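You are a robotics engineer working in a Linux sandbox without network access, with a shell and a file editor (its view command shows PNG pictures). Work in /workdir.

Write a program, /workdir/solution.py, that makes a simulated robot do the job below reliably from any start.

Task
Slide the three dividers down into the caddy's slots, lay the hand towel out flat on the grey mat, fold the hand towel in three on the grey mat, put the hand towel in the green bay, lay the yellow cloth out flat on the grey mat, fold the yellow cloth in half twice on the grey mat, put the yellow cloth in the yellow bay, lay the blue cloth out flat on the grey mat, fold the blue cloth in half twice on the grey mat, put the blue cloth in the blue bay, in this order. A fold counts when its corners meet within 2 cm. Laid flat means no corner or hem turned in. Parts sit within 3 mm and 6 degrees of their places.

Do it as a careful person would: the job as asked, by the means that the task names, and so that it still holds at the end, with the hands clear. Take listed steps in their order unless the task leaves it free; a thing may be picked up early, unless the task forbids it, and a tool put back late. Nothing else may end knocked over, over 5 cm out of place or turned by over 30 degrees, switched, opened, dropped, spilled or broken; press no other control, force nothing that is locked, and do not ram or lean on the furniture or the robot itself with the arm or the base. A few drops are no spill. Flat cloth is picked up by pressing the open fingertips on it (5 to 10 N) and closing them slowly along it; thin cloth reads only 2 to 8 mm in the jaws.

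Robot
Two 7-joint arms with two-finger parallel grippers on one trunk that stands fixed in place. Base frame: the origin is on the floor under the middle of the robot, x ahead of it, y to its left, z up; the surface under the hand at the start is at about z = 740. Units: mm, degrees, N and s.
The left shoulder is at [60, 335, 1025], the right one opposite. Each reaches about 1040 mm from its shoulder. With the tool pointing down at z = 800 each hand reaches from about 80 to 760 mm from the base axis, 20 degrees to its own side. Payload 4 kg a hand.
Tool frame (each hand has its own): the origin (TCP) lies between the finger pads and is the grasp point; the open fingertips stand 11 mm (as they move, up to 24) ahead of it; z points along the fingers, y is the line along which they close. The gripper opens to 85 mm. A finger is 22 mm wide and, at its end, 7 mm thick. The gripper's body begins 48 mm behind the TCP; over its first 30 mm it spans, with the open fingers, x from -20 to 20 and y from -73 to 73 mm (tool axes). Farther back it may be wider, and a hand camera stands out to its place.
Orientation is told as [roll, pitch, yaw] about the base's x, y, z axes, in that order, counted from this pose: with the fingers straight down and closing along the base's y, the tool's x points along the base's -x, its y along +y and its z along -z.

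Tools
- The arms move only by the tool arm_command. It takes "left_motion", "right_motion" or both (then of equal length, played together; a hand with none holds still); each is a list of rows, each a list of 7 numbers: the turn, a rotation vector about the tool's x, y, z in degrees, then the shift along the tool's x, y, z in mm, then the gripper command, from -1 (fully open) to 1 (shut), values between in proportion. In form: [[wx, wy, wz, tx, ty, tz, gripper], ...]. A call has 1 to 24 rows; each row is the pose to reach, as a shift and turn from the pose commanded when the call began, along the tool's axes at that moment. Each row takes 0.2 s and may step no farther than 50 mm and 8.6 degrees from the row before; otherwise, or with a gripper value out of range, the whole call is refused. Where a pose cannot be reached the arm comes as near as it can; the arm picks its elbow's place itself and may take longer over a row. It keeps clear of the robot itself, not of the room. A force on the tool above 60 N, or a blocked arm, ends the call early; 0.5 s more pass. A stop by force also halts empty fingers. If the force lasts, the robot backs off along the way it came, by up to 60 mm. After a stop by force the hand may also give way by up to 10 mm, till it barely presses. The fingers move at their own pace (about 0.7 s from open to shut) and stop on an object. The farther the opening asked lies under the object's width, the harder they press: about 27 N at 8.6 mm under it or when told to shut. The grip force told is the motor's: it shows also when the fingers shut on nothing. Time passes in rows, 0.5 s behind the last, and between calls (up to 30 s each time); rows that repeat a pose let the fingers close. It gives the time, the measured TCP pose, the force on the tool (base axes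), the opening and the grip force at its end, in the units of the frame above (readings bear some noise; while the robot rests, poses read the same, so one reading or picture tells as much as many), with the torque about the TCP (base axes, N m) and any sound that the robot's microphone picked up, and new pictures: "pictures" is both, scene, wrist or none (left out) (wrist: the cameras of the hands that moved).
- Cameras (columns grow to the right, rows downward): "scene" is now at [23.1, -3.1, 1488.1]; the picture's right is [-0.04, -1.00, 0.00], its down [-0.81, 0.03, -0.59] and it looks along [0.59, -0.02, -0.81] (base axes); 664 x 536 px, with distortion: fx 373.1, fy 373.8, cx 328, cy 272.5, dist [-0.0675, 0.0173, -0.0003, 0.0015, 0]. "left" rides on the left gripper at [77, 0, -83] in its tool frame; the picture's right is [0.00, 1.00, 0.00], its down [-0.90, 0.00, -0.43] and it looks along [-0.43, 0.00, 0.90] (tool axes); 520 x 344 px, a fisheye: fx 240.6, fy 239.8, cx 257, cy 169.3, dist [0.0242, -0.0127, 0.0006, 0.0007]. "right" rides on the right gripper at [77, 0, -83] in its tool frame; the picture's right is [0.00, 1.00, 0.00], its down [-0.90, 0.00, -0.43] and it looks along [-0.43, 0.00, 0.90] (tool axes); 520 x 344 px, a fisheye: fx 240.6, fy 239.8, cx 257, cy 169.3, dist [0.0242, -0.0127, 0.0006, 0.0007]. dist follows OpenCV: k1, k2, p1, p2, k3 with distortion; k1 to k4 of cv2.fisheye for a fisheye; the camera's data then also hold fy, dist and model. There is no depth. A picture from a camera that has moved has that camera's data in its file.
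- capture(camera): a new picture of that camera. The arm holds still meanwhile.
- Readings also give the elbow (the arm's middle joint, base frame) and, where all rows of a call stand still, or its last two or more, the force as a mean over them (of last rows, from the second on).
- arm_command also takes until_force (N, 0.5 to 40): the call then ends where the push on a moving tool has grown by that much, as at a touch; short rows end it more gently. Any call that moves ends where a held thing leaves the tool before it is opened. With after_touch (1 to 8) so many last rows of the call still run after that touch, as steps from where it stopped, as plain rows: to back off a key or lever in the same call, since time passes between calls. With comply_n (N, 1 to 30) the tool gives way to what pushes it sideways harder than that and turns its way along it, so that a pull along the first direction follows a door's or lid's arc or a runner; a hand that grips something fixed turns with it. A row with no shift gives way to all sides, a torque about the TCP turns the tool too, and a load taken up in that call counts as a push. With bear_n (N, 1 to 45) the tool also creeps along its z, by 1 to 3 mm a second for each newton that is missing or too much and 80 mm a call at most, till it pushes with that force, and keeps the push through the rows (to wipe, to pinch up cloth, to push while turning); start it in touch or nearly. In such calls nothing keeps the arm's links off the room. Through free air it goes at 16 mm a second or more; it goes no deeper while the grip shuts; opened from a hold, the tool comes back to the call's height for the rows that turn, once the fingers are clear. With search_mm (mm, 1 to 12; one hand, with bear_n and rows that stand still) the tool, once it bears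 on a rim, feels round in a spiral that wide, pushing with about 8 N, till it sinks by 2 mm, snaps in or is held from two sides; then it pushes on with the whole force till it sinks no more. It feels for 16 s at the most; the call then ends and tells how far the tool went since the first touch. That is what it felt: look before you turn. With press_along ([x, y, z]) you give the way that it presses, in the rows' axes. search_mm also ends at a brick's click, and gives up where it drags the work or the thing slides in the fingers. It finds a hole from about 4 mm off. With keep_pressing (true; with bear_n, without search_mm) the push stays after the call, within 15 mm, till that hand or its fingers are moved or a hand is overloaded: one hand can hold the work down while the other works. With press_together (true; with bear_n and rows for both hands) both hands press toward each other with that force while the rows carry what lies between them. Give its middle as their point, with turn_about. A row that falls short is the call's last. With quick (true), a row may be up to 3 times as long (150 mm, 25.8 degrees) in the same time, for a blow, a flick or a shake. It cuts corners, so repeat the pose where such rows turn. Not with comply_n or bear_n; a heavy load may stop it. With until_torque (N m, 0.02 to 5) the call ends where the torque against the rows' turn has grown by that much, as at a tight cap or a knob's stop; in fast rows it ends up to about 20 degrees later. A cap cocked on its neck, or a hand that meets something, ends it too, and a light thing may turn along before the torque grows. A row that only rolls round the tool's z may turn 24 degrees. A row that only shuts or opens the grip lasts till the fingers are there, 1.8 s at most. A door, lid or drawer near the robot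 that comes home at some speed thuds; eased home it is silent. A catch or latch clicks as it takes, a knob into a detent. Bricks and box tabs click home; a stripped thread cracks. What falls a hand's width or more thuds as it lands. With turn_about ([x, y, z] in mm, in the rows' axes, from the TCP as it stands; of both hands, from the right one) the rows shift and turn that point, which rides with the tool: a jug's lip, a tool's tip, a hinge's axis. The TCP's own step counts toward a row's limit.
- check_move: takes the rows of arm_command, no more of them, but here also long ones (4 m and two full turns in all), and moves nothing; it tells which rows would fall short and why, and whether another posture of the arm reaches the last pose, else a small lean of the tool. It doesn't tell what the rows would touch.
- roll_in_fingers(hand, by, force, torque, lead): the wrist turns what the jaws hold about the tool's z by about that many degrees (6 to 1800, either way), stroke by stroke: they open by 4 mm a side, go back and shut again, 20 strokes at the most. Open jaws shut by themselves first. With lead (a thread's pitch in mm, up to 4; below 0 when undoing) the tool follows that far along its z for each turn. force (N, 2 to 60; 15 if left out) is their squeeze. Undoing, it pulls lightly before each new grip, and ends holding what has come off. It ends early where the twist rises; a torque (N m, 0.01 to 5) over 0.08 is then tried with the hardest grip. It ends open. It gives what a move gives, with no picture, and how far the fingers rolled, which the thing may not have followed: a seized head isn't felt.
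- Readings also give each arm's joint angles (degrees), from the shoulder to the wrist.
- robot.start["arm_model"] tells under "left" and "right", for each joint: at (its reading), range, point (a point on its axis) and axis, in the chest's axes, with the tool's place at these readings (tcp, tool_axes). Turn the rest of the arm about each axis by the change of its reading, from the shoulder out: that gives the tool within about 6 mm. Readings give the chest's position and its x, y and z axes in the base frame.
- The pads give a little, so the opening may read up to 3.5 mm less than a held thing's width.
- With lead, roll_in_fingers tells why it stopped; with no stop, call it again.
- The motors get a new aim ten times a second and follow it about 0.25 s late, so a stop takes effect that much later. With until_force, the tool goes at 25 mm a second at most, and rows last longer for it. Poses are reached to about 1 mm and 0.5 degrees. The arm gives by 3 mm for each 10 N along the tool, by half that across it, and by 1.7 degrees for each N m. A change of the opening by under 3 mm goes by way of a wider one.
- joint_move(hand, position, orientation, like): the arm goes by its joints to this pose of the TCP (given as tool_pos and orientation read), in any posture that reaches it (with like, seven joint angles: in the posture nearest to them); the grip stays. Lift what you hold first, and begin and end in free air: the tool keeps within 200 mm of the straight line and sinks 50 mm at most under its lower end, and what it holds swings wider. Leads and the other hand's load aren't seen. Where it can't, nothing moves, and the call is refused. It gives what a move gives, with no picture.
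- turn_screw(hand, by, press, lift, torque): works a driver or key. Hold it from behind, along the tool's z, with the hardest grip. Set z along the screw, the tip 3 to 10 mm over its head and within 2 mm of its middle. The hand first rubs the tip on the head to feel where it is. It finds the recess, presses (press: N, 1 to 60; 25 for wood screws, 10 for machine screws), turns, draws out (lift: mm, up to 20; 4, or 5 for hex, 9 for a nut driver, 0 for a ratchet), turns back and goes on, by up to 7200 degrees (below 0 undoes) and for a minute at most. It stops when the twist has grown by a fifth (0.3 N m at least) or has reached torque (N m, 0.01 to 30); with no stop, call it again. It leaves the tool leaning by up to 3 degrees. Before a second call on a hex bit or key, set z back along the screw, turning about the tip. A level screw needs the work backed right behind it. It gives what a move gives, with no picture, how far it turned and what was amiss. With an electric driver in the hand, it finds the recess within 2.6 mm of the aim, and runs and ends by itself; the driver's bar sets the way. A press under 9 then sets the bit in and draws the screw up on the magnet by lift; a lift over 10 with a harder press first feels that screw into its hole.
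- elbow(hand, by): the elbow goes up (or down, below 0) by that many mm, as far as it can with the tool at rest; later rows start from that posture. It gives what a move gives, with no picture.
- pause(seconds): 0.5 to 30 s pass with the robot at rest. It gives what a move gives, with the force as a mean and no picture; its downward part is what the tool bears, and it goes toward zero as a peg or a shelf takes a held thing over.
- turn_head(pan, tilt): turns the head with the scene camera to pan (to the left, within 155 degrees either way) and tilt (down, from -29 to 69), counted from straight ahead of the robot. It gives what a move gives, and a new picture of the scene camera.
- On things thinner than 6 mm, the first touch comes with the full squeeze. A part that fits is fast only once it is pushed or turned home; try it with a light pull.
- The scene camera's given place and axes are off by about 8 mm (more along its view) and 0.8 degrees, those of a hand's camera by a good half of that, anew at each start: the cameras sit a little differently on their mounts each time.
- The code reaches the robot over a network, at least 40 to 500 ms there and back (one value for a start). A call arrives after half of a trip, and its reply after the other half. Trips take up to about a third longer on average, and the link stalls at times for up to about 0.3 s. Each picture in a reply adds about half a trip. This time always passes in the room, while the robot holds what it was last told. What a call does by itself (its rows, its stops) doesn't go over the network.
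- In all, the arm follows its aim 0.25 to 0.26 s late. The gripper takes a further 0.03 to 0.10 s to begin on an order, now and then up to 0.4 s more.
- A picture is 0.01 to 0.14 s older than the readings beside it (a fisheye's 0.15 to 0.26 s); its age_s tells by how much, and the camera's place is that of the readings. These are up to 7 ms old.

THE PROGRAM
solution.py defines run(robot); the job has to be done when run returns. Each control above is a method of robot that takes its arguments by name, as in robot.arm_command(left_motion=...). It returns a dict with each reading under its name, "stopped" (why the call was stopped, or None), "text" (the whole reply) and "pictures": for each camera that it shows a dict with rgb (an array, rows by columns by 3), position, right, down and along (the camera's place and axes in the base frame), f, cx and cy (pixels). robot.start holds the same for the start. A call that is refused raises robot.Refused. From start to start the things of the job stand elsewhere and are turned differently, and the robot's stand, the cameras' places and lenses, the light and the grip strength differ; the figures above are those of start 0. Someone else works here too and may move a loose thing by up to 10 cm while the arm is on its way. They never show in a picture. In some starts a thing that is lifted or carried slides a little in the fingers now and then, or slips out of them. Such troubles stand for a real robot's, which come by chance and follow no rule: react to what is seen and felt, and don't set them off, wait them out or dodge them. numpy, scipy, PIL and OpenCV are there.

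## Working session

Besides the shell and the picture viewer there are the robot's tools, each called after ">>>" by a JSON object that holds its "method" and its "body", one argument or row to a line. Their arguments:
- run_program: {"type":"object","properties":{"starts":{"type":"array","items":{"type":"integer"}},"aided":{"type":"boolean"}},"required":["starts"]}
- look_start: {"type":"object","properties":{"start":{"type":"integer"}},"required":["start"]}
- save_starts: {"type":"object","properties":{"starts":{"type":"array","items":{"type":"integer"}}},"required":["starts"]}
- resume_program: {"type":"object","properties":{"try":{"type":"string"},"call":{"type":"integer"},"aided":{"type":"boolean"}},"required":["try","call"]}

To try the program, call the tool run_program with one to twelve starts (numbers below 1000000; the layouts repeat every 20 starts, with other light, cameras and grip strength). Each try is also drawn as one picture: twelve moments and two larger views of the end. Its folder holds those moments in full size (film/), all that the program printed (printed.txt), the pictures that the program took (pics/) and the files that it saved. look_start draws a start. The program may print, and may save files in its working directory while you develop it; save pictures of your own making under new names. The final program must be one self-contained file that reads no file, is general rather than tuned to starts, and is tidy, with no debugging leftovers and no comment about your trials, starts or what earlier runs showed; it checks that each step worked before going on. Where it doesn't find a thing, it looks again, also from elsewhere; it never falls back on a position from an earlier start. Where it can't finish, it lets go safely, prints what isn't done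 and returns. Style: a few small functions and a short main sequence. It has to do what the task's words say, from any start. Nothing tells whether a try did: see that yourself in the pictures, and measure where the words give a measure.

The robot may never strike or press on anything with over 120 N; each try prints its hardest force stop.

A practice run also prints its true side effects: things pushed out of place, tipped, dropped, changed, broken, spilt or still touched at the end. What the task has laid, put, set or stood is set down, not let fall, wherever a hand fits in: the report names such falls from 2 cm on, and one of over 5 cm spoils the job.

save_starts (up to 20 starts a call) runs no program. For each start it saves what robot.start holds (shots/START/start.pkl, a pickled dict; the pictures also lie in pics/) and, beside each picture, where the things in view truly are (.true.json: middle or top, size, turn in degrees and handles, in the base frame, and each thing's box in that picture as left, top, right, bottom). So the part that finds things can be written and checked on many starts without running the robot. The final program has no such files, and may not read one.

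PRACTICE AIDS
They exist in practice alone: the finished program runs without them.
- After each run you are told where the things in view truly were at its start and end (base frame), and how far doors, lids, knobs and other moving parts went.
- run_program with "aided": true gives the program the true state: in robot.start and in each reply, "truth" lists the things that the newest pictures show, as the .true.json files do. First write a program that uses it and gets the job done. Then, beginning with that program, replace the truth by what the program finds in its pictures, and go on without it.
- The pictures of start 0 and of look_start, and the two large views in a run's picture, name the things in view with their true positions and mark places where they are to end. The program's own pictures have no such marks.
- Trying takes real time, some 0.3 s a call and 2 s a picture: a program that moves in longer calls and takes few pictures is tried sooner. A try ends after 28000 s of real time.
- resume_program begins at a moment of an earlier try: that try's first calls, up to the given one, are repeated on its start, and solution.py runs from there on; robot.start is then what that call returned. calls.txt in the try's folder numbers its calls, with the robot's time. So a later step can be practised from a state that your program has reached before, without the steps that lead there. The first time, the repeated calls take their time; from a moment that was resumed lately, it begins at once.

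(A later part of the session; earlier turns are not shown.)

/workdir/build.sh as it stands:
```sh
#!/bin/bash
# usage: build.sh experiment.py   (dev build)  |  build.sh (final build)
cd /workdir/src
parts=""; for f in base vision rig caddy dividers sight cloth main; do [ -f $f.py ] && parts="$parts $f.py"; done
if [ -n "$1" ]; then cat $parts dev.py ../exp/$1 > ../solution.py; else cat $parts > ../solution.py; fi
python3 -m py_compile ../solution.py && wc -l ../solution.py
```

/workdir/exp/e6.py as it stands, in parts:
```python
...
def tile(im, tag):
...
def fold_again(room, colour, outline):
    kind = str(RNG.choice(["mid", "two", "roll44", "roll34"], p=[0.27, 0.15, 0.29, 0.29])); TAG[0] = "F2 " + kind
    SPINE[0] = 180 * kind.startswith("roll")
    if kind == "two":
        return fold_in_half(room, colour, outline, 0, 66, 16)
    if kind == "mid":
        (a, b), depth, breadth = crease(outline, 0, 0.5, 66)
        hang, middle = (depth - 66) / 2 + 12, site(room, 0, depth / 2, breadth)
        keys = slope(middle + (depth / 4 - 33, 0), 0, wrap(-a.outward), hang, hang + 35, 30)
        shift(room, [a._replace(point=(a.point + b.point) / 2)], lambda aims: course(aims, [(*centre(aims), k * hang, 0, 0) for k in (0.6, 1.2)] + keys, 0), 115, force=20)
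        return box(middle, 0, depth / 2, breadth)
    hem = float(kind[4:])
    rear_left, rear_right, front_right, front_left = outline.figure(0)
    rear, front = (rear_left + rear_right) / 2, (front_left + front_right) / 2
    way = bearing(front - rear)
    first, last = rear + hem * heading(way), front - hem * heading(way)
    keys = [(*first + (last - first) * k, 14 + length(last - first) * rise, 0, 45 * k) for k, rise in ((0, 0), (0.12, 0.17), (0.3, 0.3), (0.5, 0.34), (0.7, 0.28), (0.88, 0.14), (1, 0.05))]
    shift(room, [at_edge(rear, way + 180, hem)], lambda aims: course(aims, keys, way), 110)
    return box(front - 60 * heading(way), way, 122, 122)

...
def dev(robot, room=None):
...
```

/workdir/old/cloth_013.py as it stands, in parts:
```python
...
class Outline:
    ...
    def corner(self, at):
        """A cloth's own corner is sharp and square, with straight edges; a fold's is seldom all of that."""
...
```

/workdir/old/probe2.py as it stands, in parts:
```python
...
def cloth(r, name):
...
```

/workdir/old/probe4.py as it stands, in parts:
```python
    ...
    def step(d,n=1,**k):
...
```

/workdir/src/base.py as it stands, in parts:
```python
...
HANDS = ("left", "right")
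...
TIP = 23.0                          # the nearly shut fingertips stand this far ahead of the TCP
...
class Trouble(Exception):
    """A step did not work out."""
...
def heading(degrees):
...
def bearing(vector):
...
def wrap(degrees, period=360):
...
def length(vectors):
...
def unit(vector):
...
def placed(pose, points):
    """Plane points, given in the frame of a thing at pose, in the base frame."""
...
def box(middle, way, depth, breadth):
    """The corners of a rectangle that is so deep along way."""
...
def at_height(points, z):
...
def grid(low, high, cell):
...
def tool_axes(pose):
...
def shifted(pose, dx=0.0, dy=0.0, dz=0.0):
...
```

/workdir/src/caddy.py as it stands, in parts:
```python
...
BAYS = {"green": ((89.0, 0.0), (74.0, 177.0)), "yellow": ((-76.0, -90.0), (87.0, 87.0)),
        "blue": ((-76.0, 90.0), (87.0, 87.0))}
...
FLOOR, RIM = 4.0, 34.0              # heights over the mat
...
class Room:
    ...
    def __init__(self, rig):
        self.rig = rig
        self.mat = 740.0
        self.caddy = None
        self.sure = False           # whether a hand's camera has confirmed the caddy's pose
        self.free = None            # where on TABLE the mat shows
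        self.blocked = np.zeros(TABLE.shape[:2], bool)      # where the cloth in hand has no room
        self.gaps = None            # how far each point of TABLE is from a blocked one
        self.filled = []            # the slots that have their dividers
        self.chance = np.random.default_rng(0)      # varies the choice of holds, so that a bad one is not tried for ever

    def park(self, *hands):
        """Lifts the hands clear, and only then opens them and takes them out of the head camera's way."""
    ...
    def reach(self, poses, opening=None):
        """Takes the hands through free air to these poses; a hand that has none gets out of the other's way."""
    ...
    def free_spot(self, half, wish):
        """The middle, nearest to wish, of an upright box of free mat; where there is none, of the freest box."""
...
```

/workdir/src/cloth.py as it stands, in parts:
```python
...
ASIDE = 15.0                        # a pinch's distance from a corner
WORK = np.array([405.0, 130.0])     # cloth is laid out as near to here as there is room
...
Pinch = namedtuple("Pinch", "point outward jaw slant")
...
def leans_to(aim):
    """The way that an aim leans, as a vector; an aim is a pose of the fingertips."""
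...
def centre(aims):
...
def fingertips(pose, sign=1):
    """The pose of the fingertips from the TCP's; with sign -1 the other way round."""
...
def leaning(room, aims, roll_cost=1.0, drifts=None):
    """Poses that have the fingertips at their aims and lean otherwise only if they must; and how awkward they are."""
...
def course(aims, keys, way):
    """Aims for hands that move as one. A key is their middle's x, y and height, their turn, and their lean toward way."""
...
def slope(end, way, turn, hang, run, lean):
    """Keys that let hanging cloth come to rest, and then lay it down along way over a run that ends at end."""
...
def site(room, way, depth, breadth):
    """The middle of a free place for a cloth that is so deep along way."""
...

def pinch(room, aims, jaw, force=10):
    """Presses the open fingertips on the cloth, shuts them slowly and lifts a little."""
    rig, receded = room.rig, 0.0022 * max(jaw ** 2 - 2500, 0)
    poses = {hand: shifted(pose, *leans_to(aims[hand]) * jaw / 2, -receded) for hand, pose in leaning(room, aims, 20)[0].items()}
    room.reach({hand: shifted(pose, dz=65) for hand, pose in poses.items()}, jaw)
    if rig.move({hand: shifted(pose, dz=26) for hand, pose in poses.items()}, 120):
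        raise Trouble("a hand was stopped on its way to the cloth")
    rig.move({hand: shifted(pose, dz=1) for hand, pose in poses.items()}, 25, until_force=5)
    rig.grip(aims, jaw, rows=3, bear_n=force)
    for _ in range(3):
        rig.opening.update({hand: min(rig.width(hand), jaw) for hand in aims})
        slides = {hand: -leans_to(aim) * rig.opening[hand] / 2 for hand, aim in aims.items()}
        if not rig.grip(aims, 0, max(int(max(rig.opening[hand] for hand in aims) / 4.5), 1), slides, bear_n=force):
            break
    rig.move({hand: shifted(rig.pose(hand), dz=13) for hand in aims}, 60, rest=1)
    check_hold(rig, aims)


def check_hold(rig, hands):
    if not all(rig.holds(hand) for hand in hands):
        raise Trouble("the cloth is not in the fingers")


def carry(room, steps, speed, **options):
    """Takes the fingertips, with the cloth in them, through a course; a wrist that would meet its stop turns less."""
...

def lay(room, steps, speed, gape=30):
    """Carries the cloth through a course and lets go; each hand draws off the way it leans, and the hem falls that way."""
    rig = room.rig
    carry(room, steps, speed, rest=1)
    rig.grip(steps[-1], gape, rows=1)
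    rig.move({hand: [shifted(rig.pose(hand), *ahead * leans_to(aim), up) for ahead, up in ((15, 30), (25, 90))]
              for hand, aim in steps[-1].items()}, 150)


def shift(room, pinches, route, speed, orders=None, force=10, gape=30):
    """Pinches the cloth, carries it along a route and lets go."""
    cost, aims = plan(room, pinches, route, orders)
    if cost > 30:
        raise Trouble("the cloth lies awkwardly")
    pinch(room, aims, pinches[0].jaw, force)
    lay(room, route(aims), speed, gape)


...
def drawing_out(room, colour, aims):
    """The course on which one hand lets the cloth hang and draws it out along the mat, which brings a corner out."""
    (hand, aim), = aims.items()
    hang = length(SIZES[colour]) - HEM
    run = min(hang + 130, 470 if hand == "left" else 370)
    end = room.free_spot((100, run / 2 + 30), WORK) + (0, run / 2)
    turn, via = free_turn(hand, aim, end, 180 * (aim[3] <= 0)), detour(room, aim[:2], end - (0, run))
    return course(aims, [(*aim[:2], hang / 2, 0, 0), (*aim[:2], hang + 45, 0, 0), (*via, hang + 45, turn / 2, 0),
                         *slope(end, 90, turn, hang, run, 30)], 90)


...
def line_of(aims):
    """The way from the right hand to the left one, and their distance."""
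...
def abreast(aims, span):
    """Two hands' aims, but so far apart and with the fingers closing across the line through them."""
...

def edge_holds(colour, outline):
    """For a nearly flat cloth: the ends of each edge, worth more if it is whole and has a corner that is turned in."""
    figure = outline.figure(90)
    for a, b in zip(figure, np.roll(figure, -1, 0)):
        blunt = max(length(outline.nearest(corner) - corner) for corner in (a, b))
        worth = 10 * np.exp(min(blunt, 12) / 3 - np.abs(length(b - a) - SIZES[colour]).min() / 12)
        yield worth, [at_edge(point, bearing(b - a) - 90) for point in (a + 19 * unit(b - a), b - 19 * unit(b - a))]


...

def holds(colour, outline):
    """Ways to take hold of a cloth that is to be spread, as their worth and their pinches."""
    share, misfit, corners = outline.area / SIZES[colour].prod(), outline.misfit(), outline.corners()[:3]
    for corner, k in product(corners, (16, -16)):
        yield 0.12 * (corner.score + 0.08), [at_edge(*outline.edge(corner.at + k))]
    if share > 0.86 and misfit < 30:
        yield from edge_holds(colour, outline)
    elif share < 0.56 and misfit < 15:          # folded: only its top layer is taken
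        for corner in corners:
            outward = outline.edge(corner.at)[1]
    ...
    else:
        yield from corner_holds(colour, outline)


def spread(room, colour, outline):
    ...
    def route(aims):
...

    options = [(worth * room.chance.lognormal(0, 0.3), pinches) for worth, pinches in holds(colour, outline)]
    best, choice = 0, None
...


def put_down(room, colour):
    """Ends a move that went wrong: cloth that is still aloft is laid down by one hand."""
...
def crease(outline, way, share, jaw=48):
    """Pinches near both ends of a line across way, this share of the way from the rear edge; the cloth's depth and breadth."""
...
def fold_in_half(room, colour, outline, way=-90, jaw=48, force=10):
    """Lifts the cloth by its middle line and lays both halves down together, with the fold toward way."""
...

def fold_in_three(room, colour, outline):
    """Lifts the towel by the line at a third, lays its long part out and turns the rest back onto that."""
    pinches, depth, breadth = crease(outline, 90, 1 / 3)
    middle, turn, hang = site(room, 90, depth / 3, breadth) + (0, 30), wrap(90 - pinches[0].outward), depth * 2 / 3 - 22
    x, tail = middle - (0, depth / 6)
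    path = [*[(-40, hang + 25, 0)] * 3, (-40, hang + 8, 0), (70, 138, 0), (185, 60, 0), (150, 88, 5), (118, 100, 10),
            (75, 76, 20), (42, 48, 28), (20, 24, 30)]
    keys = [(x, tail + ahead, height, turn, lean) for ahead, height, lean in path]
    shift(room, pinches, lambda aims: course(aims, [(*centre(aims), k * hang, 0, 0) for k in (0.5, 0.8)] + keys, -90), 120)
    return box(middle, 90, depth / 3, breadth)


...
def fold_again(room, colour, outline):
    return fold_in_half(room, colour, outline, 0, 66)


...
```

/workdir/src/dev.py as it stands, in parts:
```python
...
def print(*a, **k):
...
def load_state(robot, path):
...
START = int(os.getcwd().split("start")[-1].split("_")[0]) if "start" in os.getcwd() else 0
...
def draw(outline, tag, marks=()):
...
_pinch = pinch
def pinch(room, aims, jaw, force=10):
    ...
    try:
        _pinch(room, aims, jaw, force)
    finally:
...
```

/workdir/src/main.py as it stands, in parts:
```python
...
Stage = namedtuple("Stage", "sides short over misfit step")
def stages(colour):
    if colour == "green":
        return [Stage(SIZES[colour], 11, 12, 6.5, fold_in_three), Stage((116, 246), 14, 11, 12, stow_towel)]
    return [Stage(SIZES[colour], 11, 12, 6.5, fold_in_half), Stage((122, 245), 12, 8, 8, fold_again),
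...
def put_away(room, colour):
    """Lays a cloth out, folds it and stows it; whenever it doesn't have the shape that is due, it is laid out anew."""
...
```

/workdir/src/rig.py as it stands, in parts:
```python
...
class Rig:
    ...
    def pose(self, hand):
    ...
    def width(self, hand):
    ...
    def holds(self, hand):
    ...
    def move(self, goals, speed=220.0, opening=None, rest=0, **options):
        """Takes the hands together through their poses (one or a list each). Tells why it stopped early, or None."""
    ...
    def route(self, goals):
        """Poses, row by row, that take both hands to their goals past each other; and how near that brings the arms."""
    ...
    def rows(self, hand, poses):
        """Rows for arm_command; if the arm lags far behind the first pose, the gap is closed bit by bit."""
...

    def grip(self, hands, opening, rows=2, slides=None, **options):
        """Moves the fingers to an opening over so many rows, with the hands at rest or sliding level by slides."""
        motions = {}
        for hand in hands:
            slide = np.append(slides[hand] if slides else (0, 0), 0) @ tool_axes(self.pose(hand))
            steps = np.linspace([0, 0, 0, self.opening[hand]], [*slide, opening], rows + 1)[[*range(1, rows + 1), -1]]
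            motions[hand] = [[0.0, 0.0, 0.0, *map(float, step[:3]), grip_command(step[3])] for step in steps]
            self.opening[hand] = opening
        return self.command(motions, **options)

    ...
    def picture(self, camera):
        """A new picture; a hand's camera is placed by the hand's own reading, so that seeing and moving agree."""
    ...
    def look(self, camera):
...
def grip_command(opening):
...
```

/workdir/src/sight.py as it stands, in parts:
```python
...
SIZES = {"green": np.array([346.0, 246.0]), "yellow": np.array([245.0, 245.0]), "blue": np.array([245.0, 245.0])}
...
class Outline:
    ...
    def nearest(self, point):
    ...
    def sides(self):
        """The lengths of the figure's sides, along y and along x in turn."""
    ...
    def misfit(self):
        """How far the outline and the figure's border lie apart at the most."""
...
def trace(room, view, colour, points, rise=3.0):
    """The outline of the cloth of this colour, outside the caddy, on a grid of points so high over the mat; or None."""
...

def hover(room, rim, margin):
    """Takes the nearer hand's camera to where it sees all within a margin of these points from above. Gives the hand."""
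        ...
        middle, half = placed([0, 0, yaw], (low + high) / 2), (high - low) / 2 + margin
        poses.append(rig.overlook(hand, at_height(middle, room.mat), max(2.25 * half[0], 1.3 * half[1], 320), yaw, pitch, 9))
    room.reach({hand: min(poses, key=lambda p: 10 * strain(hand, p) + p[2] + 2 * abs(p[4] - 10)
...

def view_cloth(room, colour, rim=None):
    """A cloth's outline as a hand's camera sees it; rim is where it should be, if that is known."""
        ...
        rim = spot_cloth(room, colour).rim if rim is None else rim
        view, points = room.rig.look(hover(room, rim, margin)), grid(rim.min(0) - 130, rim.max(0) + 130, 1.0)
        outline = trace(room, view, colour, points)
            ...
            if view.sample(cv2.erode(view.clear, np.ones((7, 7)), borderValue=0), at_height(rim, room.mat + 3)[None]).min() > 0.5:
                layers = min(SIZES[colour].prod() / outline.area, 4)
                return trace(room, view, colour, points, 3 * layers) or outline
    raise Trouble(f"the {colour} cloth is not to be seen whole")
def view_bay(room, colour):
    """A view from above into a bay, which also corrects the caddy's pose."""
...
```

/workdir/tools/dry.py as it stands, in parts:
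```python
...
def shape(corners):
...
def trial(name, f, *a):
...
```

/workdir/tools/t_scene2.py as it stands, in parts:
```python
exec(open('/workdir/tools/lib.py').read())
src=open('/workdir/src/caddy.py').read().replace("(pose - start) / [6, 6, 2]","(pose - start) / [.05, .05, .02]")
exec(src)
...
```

```bash
cd /workdir; python3 - <<'E'
def sub(f,a,b):
    s=open(f).read(); assert s.count(a)==1,(f,a,s.count(a)); open(f,'w').write(s.replace(a,b))
r='src/rig.py'
sub(r,'''    def grip(self, hands, opening, rows=2, slides=None, **options):
        """Moves the fingers to an opening over so many rows, with the hands at rest or sliding level by slides."""
        motions = {}
        for hand in hands:
            slide = np.append(slides[hand] if slides else (0, 0), 0) @ tool_axes(self.pose(hand))
            steps = np.linspace([0, 0, 0, self.opening[hand]], [*slide, opening], rows + 1)[[*range(1, rows + 1), -1]]
            motions[hand] = [[0.0, 0.0, 0.0, *map(float, step[:3]), grip_command(step[3])] for step in steps]
            self.opening[hand] = opening
''','''    def grip(self, hands, opening, rows=2, follow=None, **options):
        """Moves the fingers to an opening over so many rows; follow may give a hand's pose for each opening on the way."""
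        motions = {}
        for hand in hands:
            gaps = np.linspace(self.opening[hand], opening, rows + 1)[[*range(1, rows + 1), -1]]
            moves = self.rows(hand, [follow(hand, gap) for gap in gaps]) if follow else [[0.0] * 7] * len(gaps)
            motions[hand] = [[*move[:6], grip_command(gap)] for move, gap in zip(moves, gaps)]
            self.opening[hand] = opening
''')
c='src/cloth.py'
s=open(c).read()
a=s.index('def pinch(room'); b=s.index('def check_hold')
s=s[:a]+'''def scooping(pose, side, jaw, gap, steepest):
    """Where a hand goes from pose as its fingers shut from jaw to gap: the inner one stays, the outer one keeps to the mat."""
    def tips(pose, gap):
        return pose[:3] + np.array([(0, side * gap / 2, TIP - 4), (0, -side * (gap / 2 + 7), TIP - 4)]) @ tool_axes(pose).T

    tilted = pose + [0, 0, 0, side * np.clip(abs(pose[3]) * (jaw / max(gap, 1) - 1), 0, max(steepest - abs(pose[3]), 0)), 0, 0]
    inner, outer = tips(pose, jaw) - tips(tilted, gap)
    return shifted(tilted, *inner[:2], outer[2])


def pinch(room, aims, jaw, force=10, steepest=0):
    """Presses the open fingertips on the cloth, shuts them slowly and lifts a little."""
    def follow(hand, gap):
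        return scooping(rig.pose(hand), np.sign(aims[hand][3]), rig.opening[hand], gap, steepest)

    rig, receded = room.rig, 0.0022 * max(jaw ** 2 - 2500, 0)
    poses = {hand: shifted(pose, *leans_to(aims[hand]) * jaw / 2, -receded) for hand, pose in leaning(room, aims, 20)[0].items()}
    room.reach({hand: shifted(pose, dz=65) for hand, pose in poses.items()}, jaw)
    if rig.move({hand: shifted(pose, dz=26) for hand, pose in poses.items()}, 120):
        raise Trouble("a hand was stopped on its way to the cloth")
    rig.move({hand: shifted(pose, dz=1) for hand, pose in poses.items()}, 25, until_force=5)
    rig.grip(aims, jaw, rows=3, bear_n=force)
    for _ in range(3):
        rig.opening.update({hand: min(rig.width(hand), jaw) for hand in aims})
        if not rig.grip(aims, 0, max(int(max(rig.opening[hand] for hand in aims) / 4.5), 1), follow, bear_n=force):
            break
    rig.move({hand: shifted(rig.pose(hand), dz=13) for hand in aims}, 60, rest=1)
    check_hold(rig, aims)


'''+s[b:]
open(c,'w').write(s)
sub(c,'''def lay(room, steps, speed, gape=30):''','''def lay(room, steps, speed, gape=30, draw=((15, 30), (25, 90))):''')
sub(c,'''    rig.move({hand: [shifted(rig.pose(hand), *ahead * leans_to(aim), up) for ahead, up in ((15, 30), (25, 90))]''',
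'''    room.let_go = centre(steps[-1])
    rig.move({hand: [shifted(rig.pose(hand), *ahead * leans_to(aim), up) for ahead, up in draw]''')
sub(c,'''def shift(room, pinches, route, speed, orders=None, force=10, gape=30):''','''def shift(room, pinches, route, speed, orders=None, force=10, steepest=0, **release):''')
sub(c,'''    pinch(room, aims, pinches[0].jaw, force)
    lay(room, route(aims), speed, gape)''','''    pinch(room, aims, pinches[0].jaw, force, steepest)
    lay(room, route(aims), speed, **release)''')
sub(c,'''    run = min(hang + 130, 470 if hand == "left" else 370)
    end = room.free_spot((100, run / 2 + 30), WORK) + (0, run / 2)''','''    run = min(hang + 45, 370)
    end = room.free_spot((100, run / 2 + 10), WORK) + (0, run / 2)''')
sub(c,"yield 0.12 * (corner.score + 0.08)","yield 0.05 * (corner.score + 0.08)")
sub(c,'''def edge_holds(colour, outline):
    """For a nearly flat cloth: the ends of each edge, worth more if it is whole and has a corner that is turned in."""''',
'''def edge_holds(room, colour, outline):
    """For a nearly flat cloth: the ends of each edge, worth more if it is whole and was not held last."""''')
sub(c,'''        worth = 10 * np.exp(min(blunt, 12) / 3 - np.abs(length(b - a) - SIZES[colour]).min() / 12)''',
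'''        held = length((a + b) / 2 - room.let_go) < 90
        worth = 30 * np.exp(-np.clip(blunt, 3, 12) / 6 - np.abs(length(b - a) - SIZES[colour]).min() / 12 - 1.3 * held)''')
sub(c,"def holds(colour, outline):","def holds(room, colour, outline):")
sub(c,"yield from edge_holds(colour, outline)","yield from edge_holds(room, colour, outline)")
sub(c,"room.chance.lognormal(0, 0.3), pinches) for worth, pinches in holds(colour, outline)]","room.chance.lognormal(0, 0.4), pinches) for worth, pinches in holds(room, colour, outline)]")
sub(c,"crease(outline, 90, 1 / 3)","crease(outline, 90, 0.322)")
sub(c,"depth * 2 / 3 - 22","depth * 0.678 - 22")
sub(c,"(75, 76, 20), (42, 48, 28), (20, 24, 30)]","(75, 76, 24), (42, 48, 35), (20, 26, 40)]")
sub(c,"def fold_in_three(room, colour, outline):","def fold_in_three(room, colour, outline, **release):")
sub(c,"for k in (0.5, 0.8)] + keys, -90), 120)","for k in (0.5, 0.8)] + keys, -90), 120, **release)")
sub(c,"return fold_in_half(room, colour, outline, 0, 66)","return fold_in_half(room, colour, outline, 0, 66, 16)")
sub('src/caddy.py','''        self.chance =''','''        self.let_go = np.zeros(2)   # where cloth was last let go
        self.chance =''')
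sub('src/main.py',"Stage((116, 246), 14, 11, 12, stow_towel)","Stage((108, 254), 14, 14, 12, stow_towel)")
sub('src/dev.py','''def pinch(room, aims, jaw, force=10):''','''def pinch(room, aims, jaw, *more):''')
sub('src/dev.py','''_pinch(room, aims, jaw, force)''','''_pinch(room, aims, jaw, *more)''')
E
cat tools/dry.py | head -70; cat /tmp/d2.py | head -30
```

```text
# kinematic dry run with predicted elbows and synthetic outlines: finds coding errors, awkward plans and arm clashes
import sys, os, pickle, glob, time, numpy as np
os.makedirs('/tmp/dry_start208', exist_ok=True); os.chdir('/tmp/dry_start208')
exec(open('/workdir/solution.py').read().replace('def run(', 'def run_('))
def raw(run, n): return pickle.load(open('/workdir/runs/%s/v/%04d.pkl'%(run,n),'rb'))
ST = pickle.load(open(glob.glob('/workdir/shots/*/start.pkl')[0],'rb'))
class Fake:
    Refused = KeyError
    def __init__(s):
        s.st = dict(ST); s.start = s.st; s.st['text']='clock'; s.worst = -99; s.low = 99
        s.arms = {h: Arm(ST['arm_model'][h], ST['chest position']) for h in HANDS}
    def pose(s, h): return np.array([*s.st[h+'_tool_pos'],*s.st[h+'_orientation']])
    def ik(s, h, pose, angles, n=3):
        a = s.arms[h]
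        for _ in range(n):
            frames=[np.eye(3)]
            for turn in Rotation.from_rotvec(a.axes*(angles-a.zero)[:,None],degrees=True).as_matrix(): frames.append(frames[-1]@turn)
            points=np.einsum("nij,nj->ni",frames,a.links).cumsum(0); axes=np.einsum("nij,nj->ni",frames[:-1],a.axes)
            rates=np.vstack([np.cross(axes,points[-1]-points[:-1]).T/300,axes.T])
            error=np.array([*(pose[:3]-points[-1])/300,*Rotation.from_matrix(tool_axes(pose)@(frames[-1]@a.tool).T).as_rotvec()])
            angles=angles+np.degrees(rates.T@np.linalg.solve(rates@rates.T+2e-3*np.eye(6),error)).clip(-12,12); angles=np.clip(angles,*a.stops)
        s.st[h+'_joint angles']=list(angles); s.st[h+'_elbow']=list(points[3]); s.st[h+'_tool_pos']=list(pose[:3]); s.st[h+'_orientation']=list(wrap(pose[3:]))
        if abs(angles[6])>172 or 300*length(error[:3])>12: print('DRY limit', h, pose.round(), angles.round(), round(300*length(error[:3])))
    def out(s, dt): s.st = dict(s.st, clock=s.st['clock']+dt, stopped=None); return s.st
    def joint_move(s, hand, position, orientation, like):
        s.ik(hand, np.array([*position,*orientation]), np.array(like), 30); return s.out(4)
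    def arm_command(s, **k):
        hs=[h for h in HANDS if h+'_motion' in k]; p0={h:s.pose(h) for h in hs}; n=len(k[hs[0]+'_motion']); assert n<=24
        if k.get('until_force')==2: n=min(n,2)
        for i in range(n):
            for h in hs:
                r=np.array(k[h+'_motion'][i]); A=tool_axes(p0[h])
                R=A@Rotation.from_rotvec(r[:3],degrees=True).as_matrix()@np.diag([-1,1,-1])
                s.ik(h,np.array([*(p0[h][:3]+A@r[3:6]),*Rotation.from_matrix(R).as_euler('xyz',degrees=True)]),np.array(s.st[h+'_joint angles']))
                s.st[h+'_width']=max(3,(1-r[6])*42.5)
            s.worst=max(s.worst,overlaps(*[balls(h,s.pose(h),np.array(s.st[h+'_elbow'])-limbs(h,s.pose(h))[1]) for h in HANDS]).max())
        return s.out(0.2*n+0.8)
    def elbow(s,hand,by):
        pose=s.pose(hand); like=[-SIDE[hand]*bearing(pose[:2]-SHOULDER[hand][:2])-10,35,-12,85,5,60,185-wind(hand,pose)]
        now=np.array(s.st[hand+'_joint angles']); d=length(np.array(s.st[hand+'_elbow'])-limbs(hand,pose)[1]); s.ik(hand,pose,np.array(like),30)
        good=np.array(s.st[hand+'_joint angles']); s.ik(hand,pose,good+(now-good)*min(55/d,1),10); return s.out(2)
    def pause(s,**k): return s.out(1)
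    def turn_head(s,**k): return s.out(1)
fake=Fake(); room=load_state(Spy(fake),'/workdir/runs/010_start208/state_survey.pkl'); rig=room.rig
scene=raw('010_start208',3) if raw('010_start208',3)[0]=='scene' else None
nums=sorted(int(f[-8:-4]) for f in glob.glob('/workdir/runs/010_start208/v/*.pkl'))
scene=next(raw('010_start208',n) for n in nums if raw('010_start208',n)[0]=='scene')
Rig.picture=lambda self,camera: scene[1]
room.map_mat(View(scene[1])); room.sure=True; room.sight_caddy=lambda hand: View(scene[1])
def shape(corners):
    corners=np.array(corners,float); pts=grid(corners.min(0)-30,corners.max(0)+30,1.0)
    m=cv2.fillPoly(np.zeros(pts.shape[:2],np.uint8),[np.int32((corners-pts[0,0])[:,::-1])],1)>0
    o=Outline(m,pts,np.full((*m.shape,3),100.)); o.view=View(scene[1]); LAST[0]=o; return o
def trial(name, f, *a):
    fake.worst=-99; t=time.time(); c=fake.st['clock']
    try: r=f(*a); r=None if r is None else (np.min(r,0).round(),np.max(r,0).round())
    except Trouble as e: r='TROUBLE %s'%e; put_down(room,'blue')
    builtins.print(name,r,'overlap',round(fake.worst),'robot s',round(fake.st['clock']-c),'cpu',round(time.time()-t,1))
names=['tcp','g+','g-','cam','body','conn','b2','b3','b4','wr','f1','f2','f3','f4','f5','elb','sh','u1','u2','u3']
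def _c2(self, goals):
    paths = dict(zip(goals, in_steps([self.unwound(hand, poses) for hand, poses in goals.items()], 240)))
    B=[self.sweep(hand, paths.get(hand, [self.pose(hand)])) for hand in HANDS]; o=overlaps(*B); k,i,j=np.unravel_index(o.argmax(),o.shape)
    if o.max()>0 and len(goals)==2:
        P=[paths[h][k] for h in HANDS]
        builtins.print('   clash',round(o.max()),'step',k,'of',len(o),names[i],names[j],P[0].round(),P[1].round(),'drift',[(b[k,15,:3]-limbs(h,p)[1]).round() for h,p,b in zip(HANDS,P,B)],'drift0',[round(length(b[0,15,:3]-limbs(h,paths[h][0])[1])) for h,b in zip(HANDS,B)])
    return _clash(self, goals)
Rig.clash=_c2
room.park(*HANDS)
exec(open(sys.argv[1]).read())
def seen(c):
    o=shape(c); hover(room,o.rim,30); return o
for turn in (0,8,-8,4):
    trial('three',fold_in_three,room,'green',seen(box((405,262),90+turn,346,246)))
    trial('half',fold_in_half,room,'blue',seen(box((405,250),turn,245,245)))
for i in range(8):
    trial('spread flat',spread,room,'blue',seen(box((405,250),3*i-9,245,245)))
for i in range(4):
    trial('spread towel',spread,room,'green',seen(box((405,300),3*i,246,346)))
```

```bash
cd /workdir; python3 - <<'E'
def sub(f,a,b):
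    s=open(f).read(); assert s.count(a)==1,(f,a,s.count(a)); open(f,'w').write(s.replace(a,b))
s='src/sight.py'
sub(s,"def hover(room, rim, margin):","def hover(room, rim, margin, lowest=320):")
sub(s,"1.3 * half[1], 320)","1.3 * half[1], lowest)")
sub(s,"def view_cloth(room, colour, rim=None):","def view_cloth(room, colour, rim=None, lowest=320):")
sub(s,"hover(room, rim, margin))","hover(room, rim, margin, lowest))")
sub(s,'''                layers = min(SIZES[colour].prod() / outline.area, 4)
                return trace(room, view, colour, points, 3 * layers) or outline''','''                layers, layer = min(SIZES[colour].prod() / outline.area, 4), 1.5 if colour != "green" and outline.misfit() < 15 else 3
                return trace(room, view, colour, points, layers * layer) or outline''')
E
cat > exp/e7.py <<'E'
import glob
RNG = np.random.default_rng(START + 18); CAP = [1280]; PRACTICE = {}; PENDING = [None]; STYLE = [None]
class TimeUp(Exception): pass
def label(im, tag):
    im = np.ascontiguousarray(im[..., ::-1])
    cv2.putText(im, "%d:%d" % (START, _n[0]), (5, 22), 0, 0.8, (255, 255, 255), 2); cv2.putText(im, tag, (3, 432), 0, 0.72, (0, 0, 255), 2)
    cv2.imwrite("o/%04d.png" % _n[0], im)
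def flat(view, middle, z, half, size=440):
    pts = grid(middle - half, middle + half, 2 * half / (size - 1))
    return view.sample(view.rgb, at_height(pts, z))[::-1, ::-1]

# ---- spreading: release variants, chosen by a bandit that all starts share
#            flipped, lean, height, gape, shift on opening, slide
STYLES = {"A": (1, 45, 17, 30, None, 0), "B": (0, 45, 12, 14, None, 55), "C": (1, 45, 12, 14, None, 55), "D": (0, 0, 6, 60, "out", 0),
          "E": (1, 0, 6, 14, None, 55), "F": (0, 0, 6, 14, None, 55), "J": (1, 50, 10, 55, "up", 50), "K": (0, 50, 10, 55, "up", 50)}
def draw_style():
    lines = [l.split() for f in glob.glob(os.getcwd().split("_start")[0] + "_start*/bandit.txt") for l in open(f)]
    def sample(name):
        results = [int(l[2]) for l in lines if len(l) == 3 and l[0] == name]
        return RNG.beta(1 + 0.5 * sum(results), 1 + 0.5 * (len(results) - sum(results)))
    return max(STYLES, key=sample)
def at_edge(point, outward, hem=None, slant=4.0):
    hem = hem or HEM
    return Pinch(point - hem * heading(outward), outward, hem + 8, slant)
def laying_out(room, colour, aims, first):
    (long, short), (line, span) = SIZES[colour], line_of(aims)
    flipped, lean, low = STYLES[STYLE[0]][:3]
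    depth = short if span > 255 else long if abs(span + 2 * ASIDE - short) < 16 else length(SIZES[colour]) - 20
    reverse = long == short and (sum(map(leans_to, aims.values())) @ heading(line - 90) > 0.5) == bool(flipped)
    goal, way, run = (90, 0, 225) if span > 255 else (180, -90, 275) if reverse else (0, -90, 345)
    breadth = max(span + 2 * ASIDE, short)
    middle = site(room, way, depth, breadth)
    keys = slope(middle + (depth / 2 - HEM) * heading(way), way, goal - line, depth - HEM, run, lean)
    keys[-1] = (*keys[-1][:2], low, *keys[-1][3:])
    laying_out.way = way; laying_out.span = span
    laying_out.flipped = np.sign(sum(placed([0, 0, goal - line], leans_to(a)) for a in aims.values()) @ heading(way)) < 0
    return course(aims, [first, *keys], way), box(middle, way, depth, breadth)
def lay_styled(room, steps, speed):
    rig, (flipped, lean, low, gape, opening, slide), way = room.rig, STYLES[STYLE[0]], heading(laying_out.way)
    carry(room, steps, speed, rest=1)
    def follow(hand, gap):
        pose = rig.pose(hand)
        return shifted(pose, *way * gap / 2) if opening == "out" else shifted(pose, *np.sign(pose[3]) * gap / 2 * tool_axes(pose)[:, 1])
    rig.grip(steps[-1], gape, 4 if opening else 1, follow if opening else None)
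    room.let_go = centre(steps[-1])
    if slide:
        rig.move({hand: shifted(rig.pose(hand), *slide * way) for hand in HANDS}, 90)
    rig.move({hand: [shifted(rig.pose(hand), *ahead * way * (lean > 0), up) for ahead, up in ((15, 30), (25, 90))] for hand in HANDS}, 150)
def spread_by_two(room, colour, aims):
    (line, span), hang = line_of(aims), length(SIZES[colour]) - HEM
    middle, spot, turn = centre(aims), room.free_spot((120, 150), WORK + (0, 90)), np.clip(line, 45, 135) - line
    keys = [(*middle + (spot - middle) * k ** 2, hang * min(1.4 * k, 1), turn * k ** 2, 0) for k in (0.35, 0.7, 1)]
    carry(room, course(abreast(aims, max(span - 12, 125)), keys, 0), 220)
    carry(room, course(abreast(aims, hang), keys[-1:], 0), 25, until_force=2)
    span = line_of({hand: fingertips(room.rig.pose(hand)) for hand in HANDS})[1] - 7
    steps, rim = laying_out(room, colour, abreast(aims, span), keys[-1])
    lay_styled(room, steps, 190)
    PENDING[0] = (STYLE[0], HEM, laying_out.way, round(span), bool(laying_out.flipped))
    return rim
_spread = spread
def spread(room, colour, outline):
    global HEM
    thin, share = colour != "green", outline.area / SIZES[colour].prod()
    STYLE[0] = draw_style() if thin else str(RNG.choice(["K", "T"]))
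    HEM = float(RNG.choice([38, 50])) if thin and share > 0.45 else 50.0
    TAG[0] = "sp %s %d" % (STYLE[0], HEM)
    try:
        return _spread(room, colour, outline)
    finally:
        HEM = 50.0
class Styles(dict):
    def __missing__(self, name): return (0, 45, 17, 30, None, 0)
STYLES = Styles(STYLES)

_view_cloth = view_cloth
def view_cloth(room, colour, rim=None, lowest=320):
    if _clock[0] > CAP[0] + 130 or _clock[0] > CAP[0] and not TAG[0].startswith(("F", "S")): raise TimeUp
    o = _view_cloth(room, colour, rim, lowest)
    share = o.area / SIZES[colour].prod()
    print("SEEN", colour, "after", TAG[0], o.sides(), "misfit", round(o.misfit(), 1), "share", round(share, 3), "at", o.middle.round())
    pending, PENDING[0] = PENDING[0], None
    if pending and share > 0.75:
        name, hem, way, span, flipped = pending
        rl, rr, fr, fl = o.figure(way)
        depth = SIZES[colour].min() if span > 255 else SIZES[colour].max()
        miss = [length(o.nearest(p) - p) for p in (r + (depth - 1) * unit(f - r) for r, f in ((rl, fl), (rr, fr)))]
        tail = [length(o.nearest(p) - p) for p in (rl, rr)]
        print("LAID", colour, *pending, "miss", np.round(miss), "tail", np.round(tail), round(share, 2))
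        if colour != "green" and span < 240 and flipped == bool(STYLES[name][0]):
            with open("bandit.txt", "a") as f:
                for m in miss: f.write("%s %d %d\n" % (name, hem, m < 8))
    if TAG[0].startswith(("F2", "F3")): draw(o, TAG[0] + " %d %d" % (o.sides()[[1, 3]].mean(), o.sides()[[0, 2]].mean()))
    TAG[0] = "-"
    return o

# ---- stowing
def spine_move(room, outline, spine, target, way, floor, hem, step, force, steepest, release):
    rear_left, rear_right, front_right, front_left = outline.figure(spine)
    along, depth = unit(front_left - front_right), length(front_left + front_right - rear_left - rear_right) / 2
    pinches = [at_edge(p, bearing(along) - 90, hem, np.degrees(np.arcsin(step / (hem + 8)))) for p in (front_left - ASIDE * along, front_right + ASIDE * along)]
    hang, turn = depth - hem + 4, wrap(way - pinches[0].outward)
    first, last = -depth / 2 - 3 + (8 if depth < 117 and floor else 0), depth / 2 - hem - 2
    path = [(first, hang + 48, 28)] * 3 + [(first + (last - first) * k, floor + 18 + (hang - 14) * (1 - k ** 1.4), 28) for k in (0, 0.3, 0.55, 0.8, 1)]
    def route(aims):
        back = centre(aims) - 25 * heading(pinches[0].outward)
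        return course(aims, [(*back, 0.7 * hang, 0, 10), (*back, hang + 48, 0, 10), *[(*target + s * heading(way), h, turn, lean) for s, h, lean in path]], way)
    shift(room, pinches, route, 130, [HANDS], force, steepest, **release)
def ends_move(room, outline, target, along, floor, hem, step, force, steepest, release):
    def route(aims):
        turn, high = along - line_of(aims)[0], RIM + 60
        via = [] if floor else [(*centre(aims) - (0, 50), high, 40, 10)]
        steps = course(aims, [(*centre(aims), high, 0, 10), *via, *[(*target, high, turn, 10)] * 3, (*target, floor + 18, turn, 22)], along)
        return [{hand: np.array([*aim[:3], abs(aim[3]) * np.sign(aims[hand][3]), *aim[4:]]) for hand, aim in step.items()} for step in steps]
    figure = outline.figure(0)
    ends = [at_edge(outline.nearest((a + b) / 2), bearing(b - a) - 90, hem, np.degrees(np.arcsin(step / (hem + 8)))) for a, b in (figure[:2], figure[2:])]
    shift(room, ends, route, 120, [("right", "left")], force, steepest, **release)
THIN = [(48, 4.5, 10, 20), (48, 7, 10, 20), (36, 5, 10, 20), (64, 5, 16, 20), (48, 4.5, 20, 30), (26, 6, 10, 35)]
ENDS = [(45, 9, 10, 22), (60, 9, 10, 22), (45, 12, 10, 25), (34, 9, 10, 30)]
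RELEASES = {"up": dict(gape=38), "low": dict(gape=40, draw=((26, 3), (34, 80)))}
MICRO = []
_pinch2 = pinch
def pinch(room, aims, *more):
    MICRO.clear()
    _pinch2(room, aims, *more)
    if TAG[0].startswith("S"):
        MICRO.extend(cv2.resize(room.rig.picture(h)["rgb"][150:290, 187:327], (220, 220), interpolation=cv2.INTER_CUBIC) for h in HANDS)
def one_move(room, colour, outline, real, before):
    release = str(RNG.choice(list(RELEASES)))
    if real: view_bay(room, colour)
    bay, way = placed(room.caddy, BAYS[colour][0]), wrap(room.caddy[2], 180)
    kind = "sp" if colour != "green" or RNG.random() < 0.3 else "en"
    numbers = THIN[RNG.integers(len(THIN))] if colour != "green" else ENDS[RNG.integers(len(ENDS))] if kind == "en" else (52, 9, 10, 22)
    tag = TAG[0] = "S%s %s %g %g %g %g %s" % ("R" if real else "", kind, *numbers, release)
    spine = 90 if colour == "green" else 0
    target = bay if real else site(room, 90, 122, 250 if colour == "green" else 150) + (0, 30)
    if kind == "sp":
        spine_move(room, outline, spine, target, way if real else spine, FLOOR * real, *numbers, RELEASES[release])
    else:
        ends_move(room, outline, target, 90 + way if real else 0, FLOOR * real, *numbers, RELEASES[release])
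    micro, half = list(MICRO), 160 if colour == "green" else 95
    if real:
        print("STOWED", colour, tag)
        view = room.rig.look(hover(room, box(bay, way, *np.multiply(BAYS[colour][1], 2)), 10, 200))
        after, outline = flat(view, bay, room.mat + 10, half, 220), None
    else:
        outline = view_cloth(room, colour, box(target, 0, 250 if colour == "green" else 125, 125), 200)
        print("MOVED", colour, tag, "off", (outline.middle - target).round())
        after = flat(outline.view, outline.middle, room.mat + 6, half, 220)
    label(np.vstack([np.hstack(micro), np.hstack([before, after])]), tag)
    return outline, after
def stow_any(room, colour, outline):
    half = 160 if colour == "green" else 95
    TAG[0] = "S look"
    outline = view_cloth(room, colour, outline.rim, 200)
    before = flat(outline.view, outline.middle, room.mat + 6, half, 220)
    while PRACTICE.get(colour, 0) < (3 if colour == "green" else 5):
        PRACTICE[colour] = PRACTICE.get(colour, 0) + 1
        outline, before = one_move(room, colour, outline, False, before)
        excess = outline.sides() - np.tile(stages(colour)[-1].sides, 2)
        if excess.max() > 45 or excess.min() < -35 or outline.misfit() > 35:
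            raise Trouble("the stack came apart")
    one_move(room, colour, outline, True, before)
stow_square = stow_towel = stow_any
def is_stowed(room, colour): return True
_fold_in_three = fold_in_three
def fold_in_three(room, colour, outline):
    low = RNG.random() < 0.6; TAG[0] = "F3 " + ("low" if low else "up")
    return _fold_in_three(room, colour, outline, **(dict(draw=((30, 0), (40, 80))) if low else {}))
def tagged(name, tag):
    f = globals()[name]
    def g(*a, **k):
        if TAG[0] == "-": TAG[0] = tag
        return f(*a, **k)
    globals()[name] = g
tagged("fold_in_half", "F1"); tagged("fold_again", "F2")

def dev(robot):
    room = load_state(robot, "/workdir/runs/017_start%d/state_survey.pkl" % START)
    room.park(*HANDS)
    order = [["yellow", "green", "blue"], ["blue", "green", "yellow"], ["green", "blue", "yellow"]][START % 3]
    try:
        for colour in order:
            TAG[0] = "-"
            try: put_away(room, colour)
            except Trouble as t: print("GAVE UP", colour, t)
    except TimeUp:
        print("time up")
    put_down(room, "blue"); room.park(*HANDS); room.rig.picture("scene")
E
./build.sh e7.py
cat > /tmp/d3.py <<'E'
def seen(c):
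    o=shape(c); hover(room,o.rim,30); return o
STACK=[None]
def _view_cloth(room,colour,rim=None,lowest=320):
    o=shape(STACK[0]); hover(room,o.rim,30,lowest); return o
PRACTICE.update(blue=3,yellow=5,green=1)
STACK[0]=box((405,150),3,121,121); trial('stow blue',stow_any,room,'blue',seen(STACK[0]))
trial('stow yellow',stow_any,room,'yellow',seen(STACK[0]))
STACK[0]=box((405,175),2,250,110)
for i in range(3): trial('stow towel',stow_any,room,'green',seen(STACK[0]))
trial('three',fold_in_three,room,'green',seen(box((405,262),92,346,246)))
trial('again',fold_again,room,'blue',seen(box((405,150),2,245,122)))
names_=list(STYLES)
for i in range(8):
    draw_style=lambda: names_[i]
    trial('spread '+names_[i],spread,room,'blue',seen(box((405,250),3*i-9,245,245)))
    builtins.print('   ',PENDING[0])
trial('spread towel',spread,room,'green',seen(box((405,300),3,246,346)))
E
time python3 tools/dry.py /tmp/d3.py 2>&1 | cut -c1-220 | tail -50; grep -v "SEEN" /tmp/dry_start208/log.txt | cut -c1-170 | head -40
```

```text
1893 ../solution.py
   clash 3 step 0 of 19 conn cam [424. 205. 773. -30. -23. -87.] [430. 100. 774. -30.  14. -87.] drift [array([ 1., 46., -4.]), array([ 44., -59., -14.])] drift0 [46, 75]
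   clash 3 step 0 of 18 conn cam [424. 205. 773. -30. -23. -87.] [430. 100. 774. -30.  14. -87.] drift [array([ 1., 61., -8.]), array([ 42., -56., -13.])] drift0 [62, 71]
   clash 19 step 11 of 23 cam conn [364.  89. 909.  18.  14.  92.] [367. -13. 907.  19. -15.  92.] drift [array([ 35.,  74., -11.]), array([-11.,  16.,   2.])] drift0 [94, 5]
stow blue TROUBLE the arms would meet overlap 5 robot s 81 cpu 18.5
   clash 14 step 11 of 29 cam conn [358.  20. 887.  18.  11.  92.] [360. -83. 885.  16. -18.  92.] drift [array([41., 60., -8.]), array([-3.,  3.,  2.])] drift0 [85, 17]
stow yellow TROUBLE the arms would meet overlap 3 robot s 27 cpu 6.5
   clash 4 step 18 of 20 u2 wr [491. 220. 819.  15.   1.  90.] [319. 219. 819.  15.   3. -90.] drift [array([ 6., 31., -1.]), array([-25.,   7.,   5.])] drift0 [33, 58]
stow towel None overlap 10 robot s 93 cpu 10.7
stow towel None overlap -16 robot s 37 cpu 3.4
stow towel None overlap -16 robot s 39 cpu 3.8
three (array([282., 162.]), array([528., 278.])) overlap -4 robot s 28 cpu 3.4
again (array([344., 129.]), array([466., 251.])) overlap -3 robot s 28 cpu 6.4
   clash 4 step 25 of 34 cam cam [301. 393. 949. -17.   2. 180.] [509. 386. 946.  36.  -1.   0.] drift [array([-7., -4., -0.]), array([ 45., -31., -11.])] drift0 [24, 35]
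spread A (array([282., 127.]), array([528., 372.])) overlap 4 robot s 32 cpu 7.2
    ('A', 38.0, -90, 208, True)
   clash 3 step 25 of 34 cam cam [300. 393. 949. -17.   1. 180.] [509. 386. 946.  36.  -2.  -0.] drift [array([-7., -5., -0.]), array([ 50., -34., -15.])] drift0 [33, 49]
spread B (array([282., 127.]), array([528., 372.])) overlap 3 robot s 34 cpu 7.9
    ('B', 38.0, -90, 209, False)
spread C (array([282., 127.]), array([528., 372.])) overlap -9 robot s 34 cpu 6.6
    ('C', 50.0, -90, 207, True)
spread D (array([282., 127.]), array([528., 372.])) overlap -1 robot s 32 cpu 7.0
    ('D', 38.0, -90, 209, False)
spread E (array([282., 127.]), array([528., 372.])) overlap -13 robot s 34 cpu 7.9
    ('E', 50.0, -90, 207, True)
spread F (array([282., 127.]), array([528., 372.])) overlap -6 robot s 30 cpu 6.1
    ('F', 50.0, -90, 207, False)
spread J (array([282., 127.]), array([528., 372.])) overlap -13 robot s 35 cpu 7.9
    ('J', 50.0, -90, 207, True)
spread K (array([282., 127.]), array([528., 372.])) overlap -7 robot s 31 cpu 8.4
    ('K', 38.0, -90, 207, False)
spread towel (array([282., 131.]), array([528., 469.])) overlap -99 robot s 28 cpu 4.5
[10 28s r3] PINCH S sp 48 4.5 20 30 low {'left': ([414.0, 196.0, -5.0, -87.0], 3), 'right': ([420.0, 105.0, -5.0, -87.0], 3)}
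[14 36s r6] DRY limit right [459. 172. 833. -32.   6. -90.] [ 41.  87. -21.   2.  -6. 117.  44.] 37
[14 36s r6] DRY limit right [462. 172. 858. -32.   6. -90.] [ 41.  86. -21.   2.  -7. 117.  43.] 51
[15 38s r7] DRY limit right [455. 127. 870. -29.   5. -85.] [ 35.  71. -19.  26.  -4. 104.  51.] 13
[15 42s r7] MOVED blue S sp 48 4.5 20 30 low off [ -0. -70.]
[21 55s r9] PINCH S sp 48 4.5 20 30 low {'left': ([414.0, 196.0, -5.0, -87.0], 3), 'right': ([420.0, 105.0, -5.0, -87.0], 3)}
[26 69s r13] MOVED blue S sp 48 4.5 20 30 low off [ -0. -70.]
[35 89s r16] PINCH SR sp 26 6 10 35 up {'left': ([436.0, 197.0, 10.0, 93.0], 3), 'right': ([442.0, 106.0, 10.0, 93.0], 3)}
[50 127s r23] PINCH SR sp 48 4.5 20 30 low {'left': ([414.0, 196.0, 5.0, 93.0], 3), 'right': ([420.0, 105.0, 5.0, 93.0], 3)}
[57 141s r30] DRY limit right [512. 215. 826.  -9.  -2.   2.] [ 54.  83. -35.   2.  43. 104. 131.] 28
[57 141s r30] DRY limit right [512. 215. 826.  -9.  -2.   2.] [ 55.  85. -35.   2.  43. 106. 133.] 53
[59 147s r30] DRY limit right [512. 215. 807.  -9.  -2.   2.] [ 55.  85. -35.   2.  42. 103. 131.] 41
[59 147s r30] DRY limit right [512. 215. 787.  -9.  -2.   2.] [ 54.  86. -35.   2.  42. 101. 130.] 28
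[60 148s r30] DRY limit right [512. 215. 782.  -9.  -2.   2.] [ 54.  86. -35.   2.  42. 100. 130.] 24
[60 148s r30] DRY limit right [512. 215. 777.  -9.  -2.   2.] [ 54.  87. -35.   2.  42. 100. 130.] 21
[60 148s r30] DRY limit right [512. 215. 772.  -9.  -2.   2.] [ 54.  87. -35.   2.  42.  99. 130.] 19
[60 148s r30] DRY limit right [512. 215. 767.  -9.  -2.   2.] [ 54.  87. -35.   2.  42.  99. 129.] 17
[60 148s r30] DRY limit right [512. 215. 762.  -9.  -2.   2.] [ 54.  87. -35.   2.  42.  98. 129.] 14
[61 150s r30] DRY limit right [512. 215. 762.  -9.  -2.   2.] [ 54.  87. -35.   2.  42.  98. 129.] 14
[61 150s r30] DRY limit right [512. 215. 762.  -9.  -2.   2.] [ 54.  87. -35.   2.  42.  98. 129.] 14
[61 150s r30] DRY limit right [512. 215. 762.  -9.  -2.   2.] [ 54.  87. -35.   2.  42.  98. 129.] 14
[61 150s r30] DRY limit right [512. 215. 762.  -9.  -2.   2.] [ 54.  87. -35.   2.  42.  98. 129.] 14
[62 152s r30] DRY limit right [512. 212. 762.  -9.  -2.   2.] [ 54.  88. -35.   2.  42.  99. 130.] 23
[62 152s r30] DRY limit right [512. 210. 762. -10.  -2.   2.] [ 54.  89. -34.   2.  43. 101. 131.] 34
[62 152s r30] DRY limit right [512. 208. 762. -11.  -2.   2.] [ 55.  89. -34.   2.  43. 102. 132.] 50
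[62 152s r30] DRY limit right [512. 206. 762. -12.  -2.   2.] [ 56.  91. -33.   2.  43. 105. 133.] 70
[62 152s r30] DRY limit right [512. 205. 762. -14.  -2.   2.] [ 57.  92. -32.   2.  44. 108. 136.] 95
[62 152s r30] DRY limit right [512. 203. 762. -16.  -2.   2.] [ 59.  95. -30.   2.  45. 113. 140.] 128
[62 152s r30] DRY limit right [512. 201. 762. -19.  -2.   2.] [ 61. 100. -28.   2.  47. 117. 147.] 170
[62 152s r30] DRY limit right [513. 200. 762. -22.  -2.   2.] [ 63. 103. -26.   2.  48. 117. 153.] 199
[62 152s r30] DRY limit right [513. 198. 762. -22.  -2.   2.] [ 62. 102. -25.   2.  47. 117. 151.] 202
[62 152s r30] DRY limit right [513. 196. 761. -22.  -2.   2.] [ 61. 102. -25.   2.  46. 117. 150.] 194
[62 152s r30] DRY limit right [513. 193. 760. -22.  -2.   2.] [ 61. 101. -24.   2.  45. 117. 149.] 189
[62 152s r30] DRY limit right [513. 191. 759. -22.  -2.   2.] [ 61. 101. -23.   2.  45. 117. 147.] 183
[62 152s r30] DRY limit right [513. 189. 758. -22.  -2.   2.] [ 60. 100. -23.   2.  44. 117. 146.] 178
[62 152s r30] DRY limit right [513. 189. 758. -22.  -2.   2.] [ 60. 100. -22.   2.  43. 117. 146.] 176
[63 155s r30] DRY limit right [513. 189. 765. -22.  -2.   2.] [ 60. 100. -22.   2.  42. 117. 146.] 176
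[63 155s r30] DRY limit right [513. 189. 771. -22.  -2.   2.] [ 60.  99. -21.   2.  41. 117. 145.] 174
[63 155s r30] DRY limit right [513. 189. 771. -22.  -2.   2.] [ 59.  99. -20.   2.  41. 117. 145.] 172
[63 157s r30] PINCH S sp 52 9 10 22 low {'left': ([295.0, 173.0, -9.0, -358.0], 3), 'right': ([514.0, 181.0, -9.0, -358.0], 3)}
real	2m9.840s
user	2m3.638s
sys	0m0.979s
```

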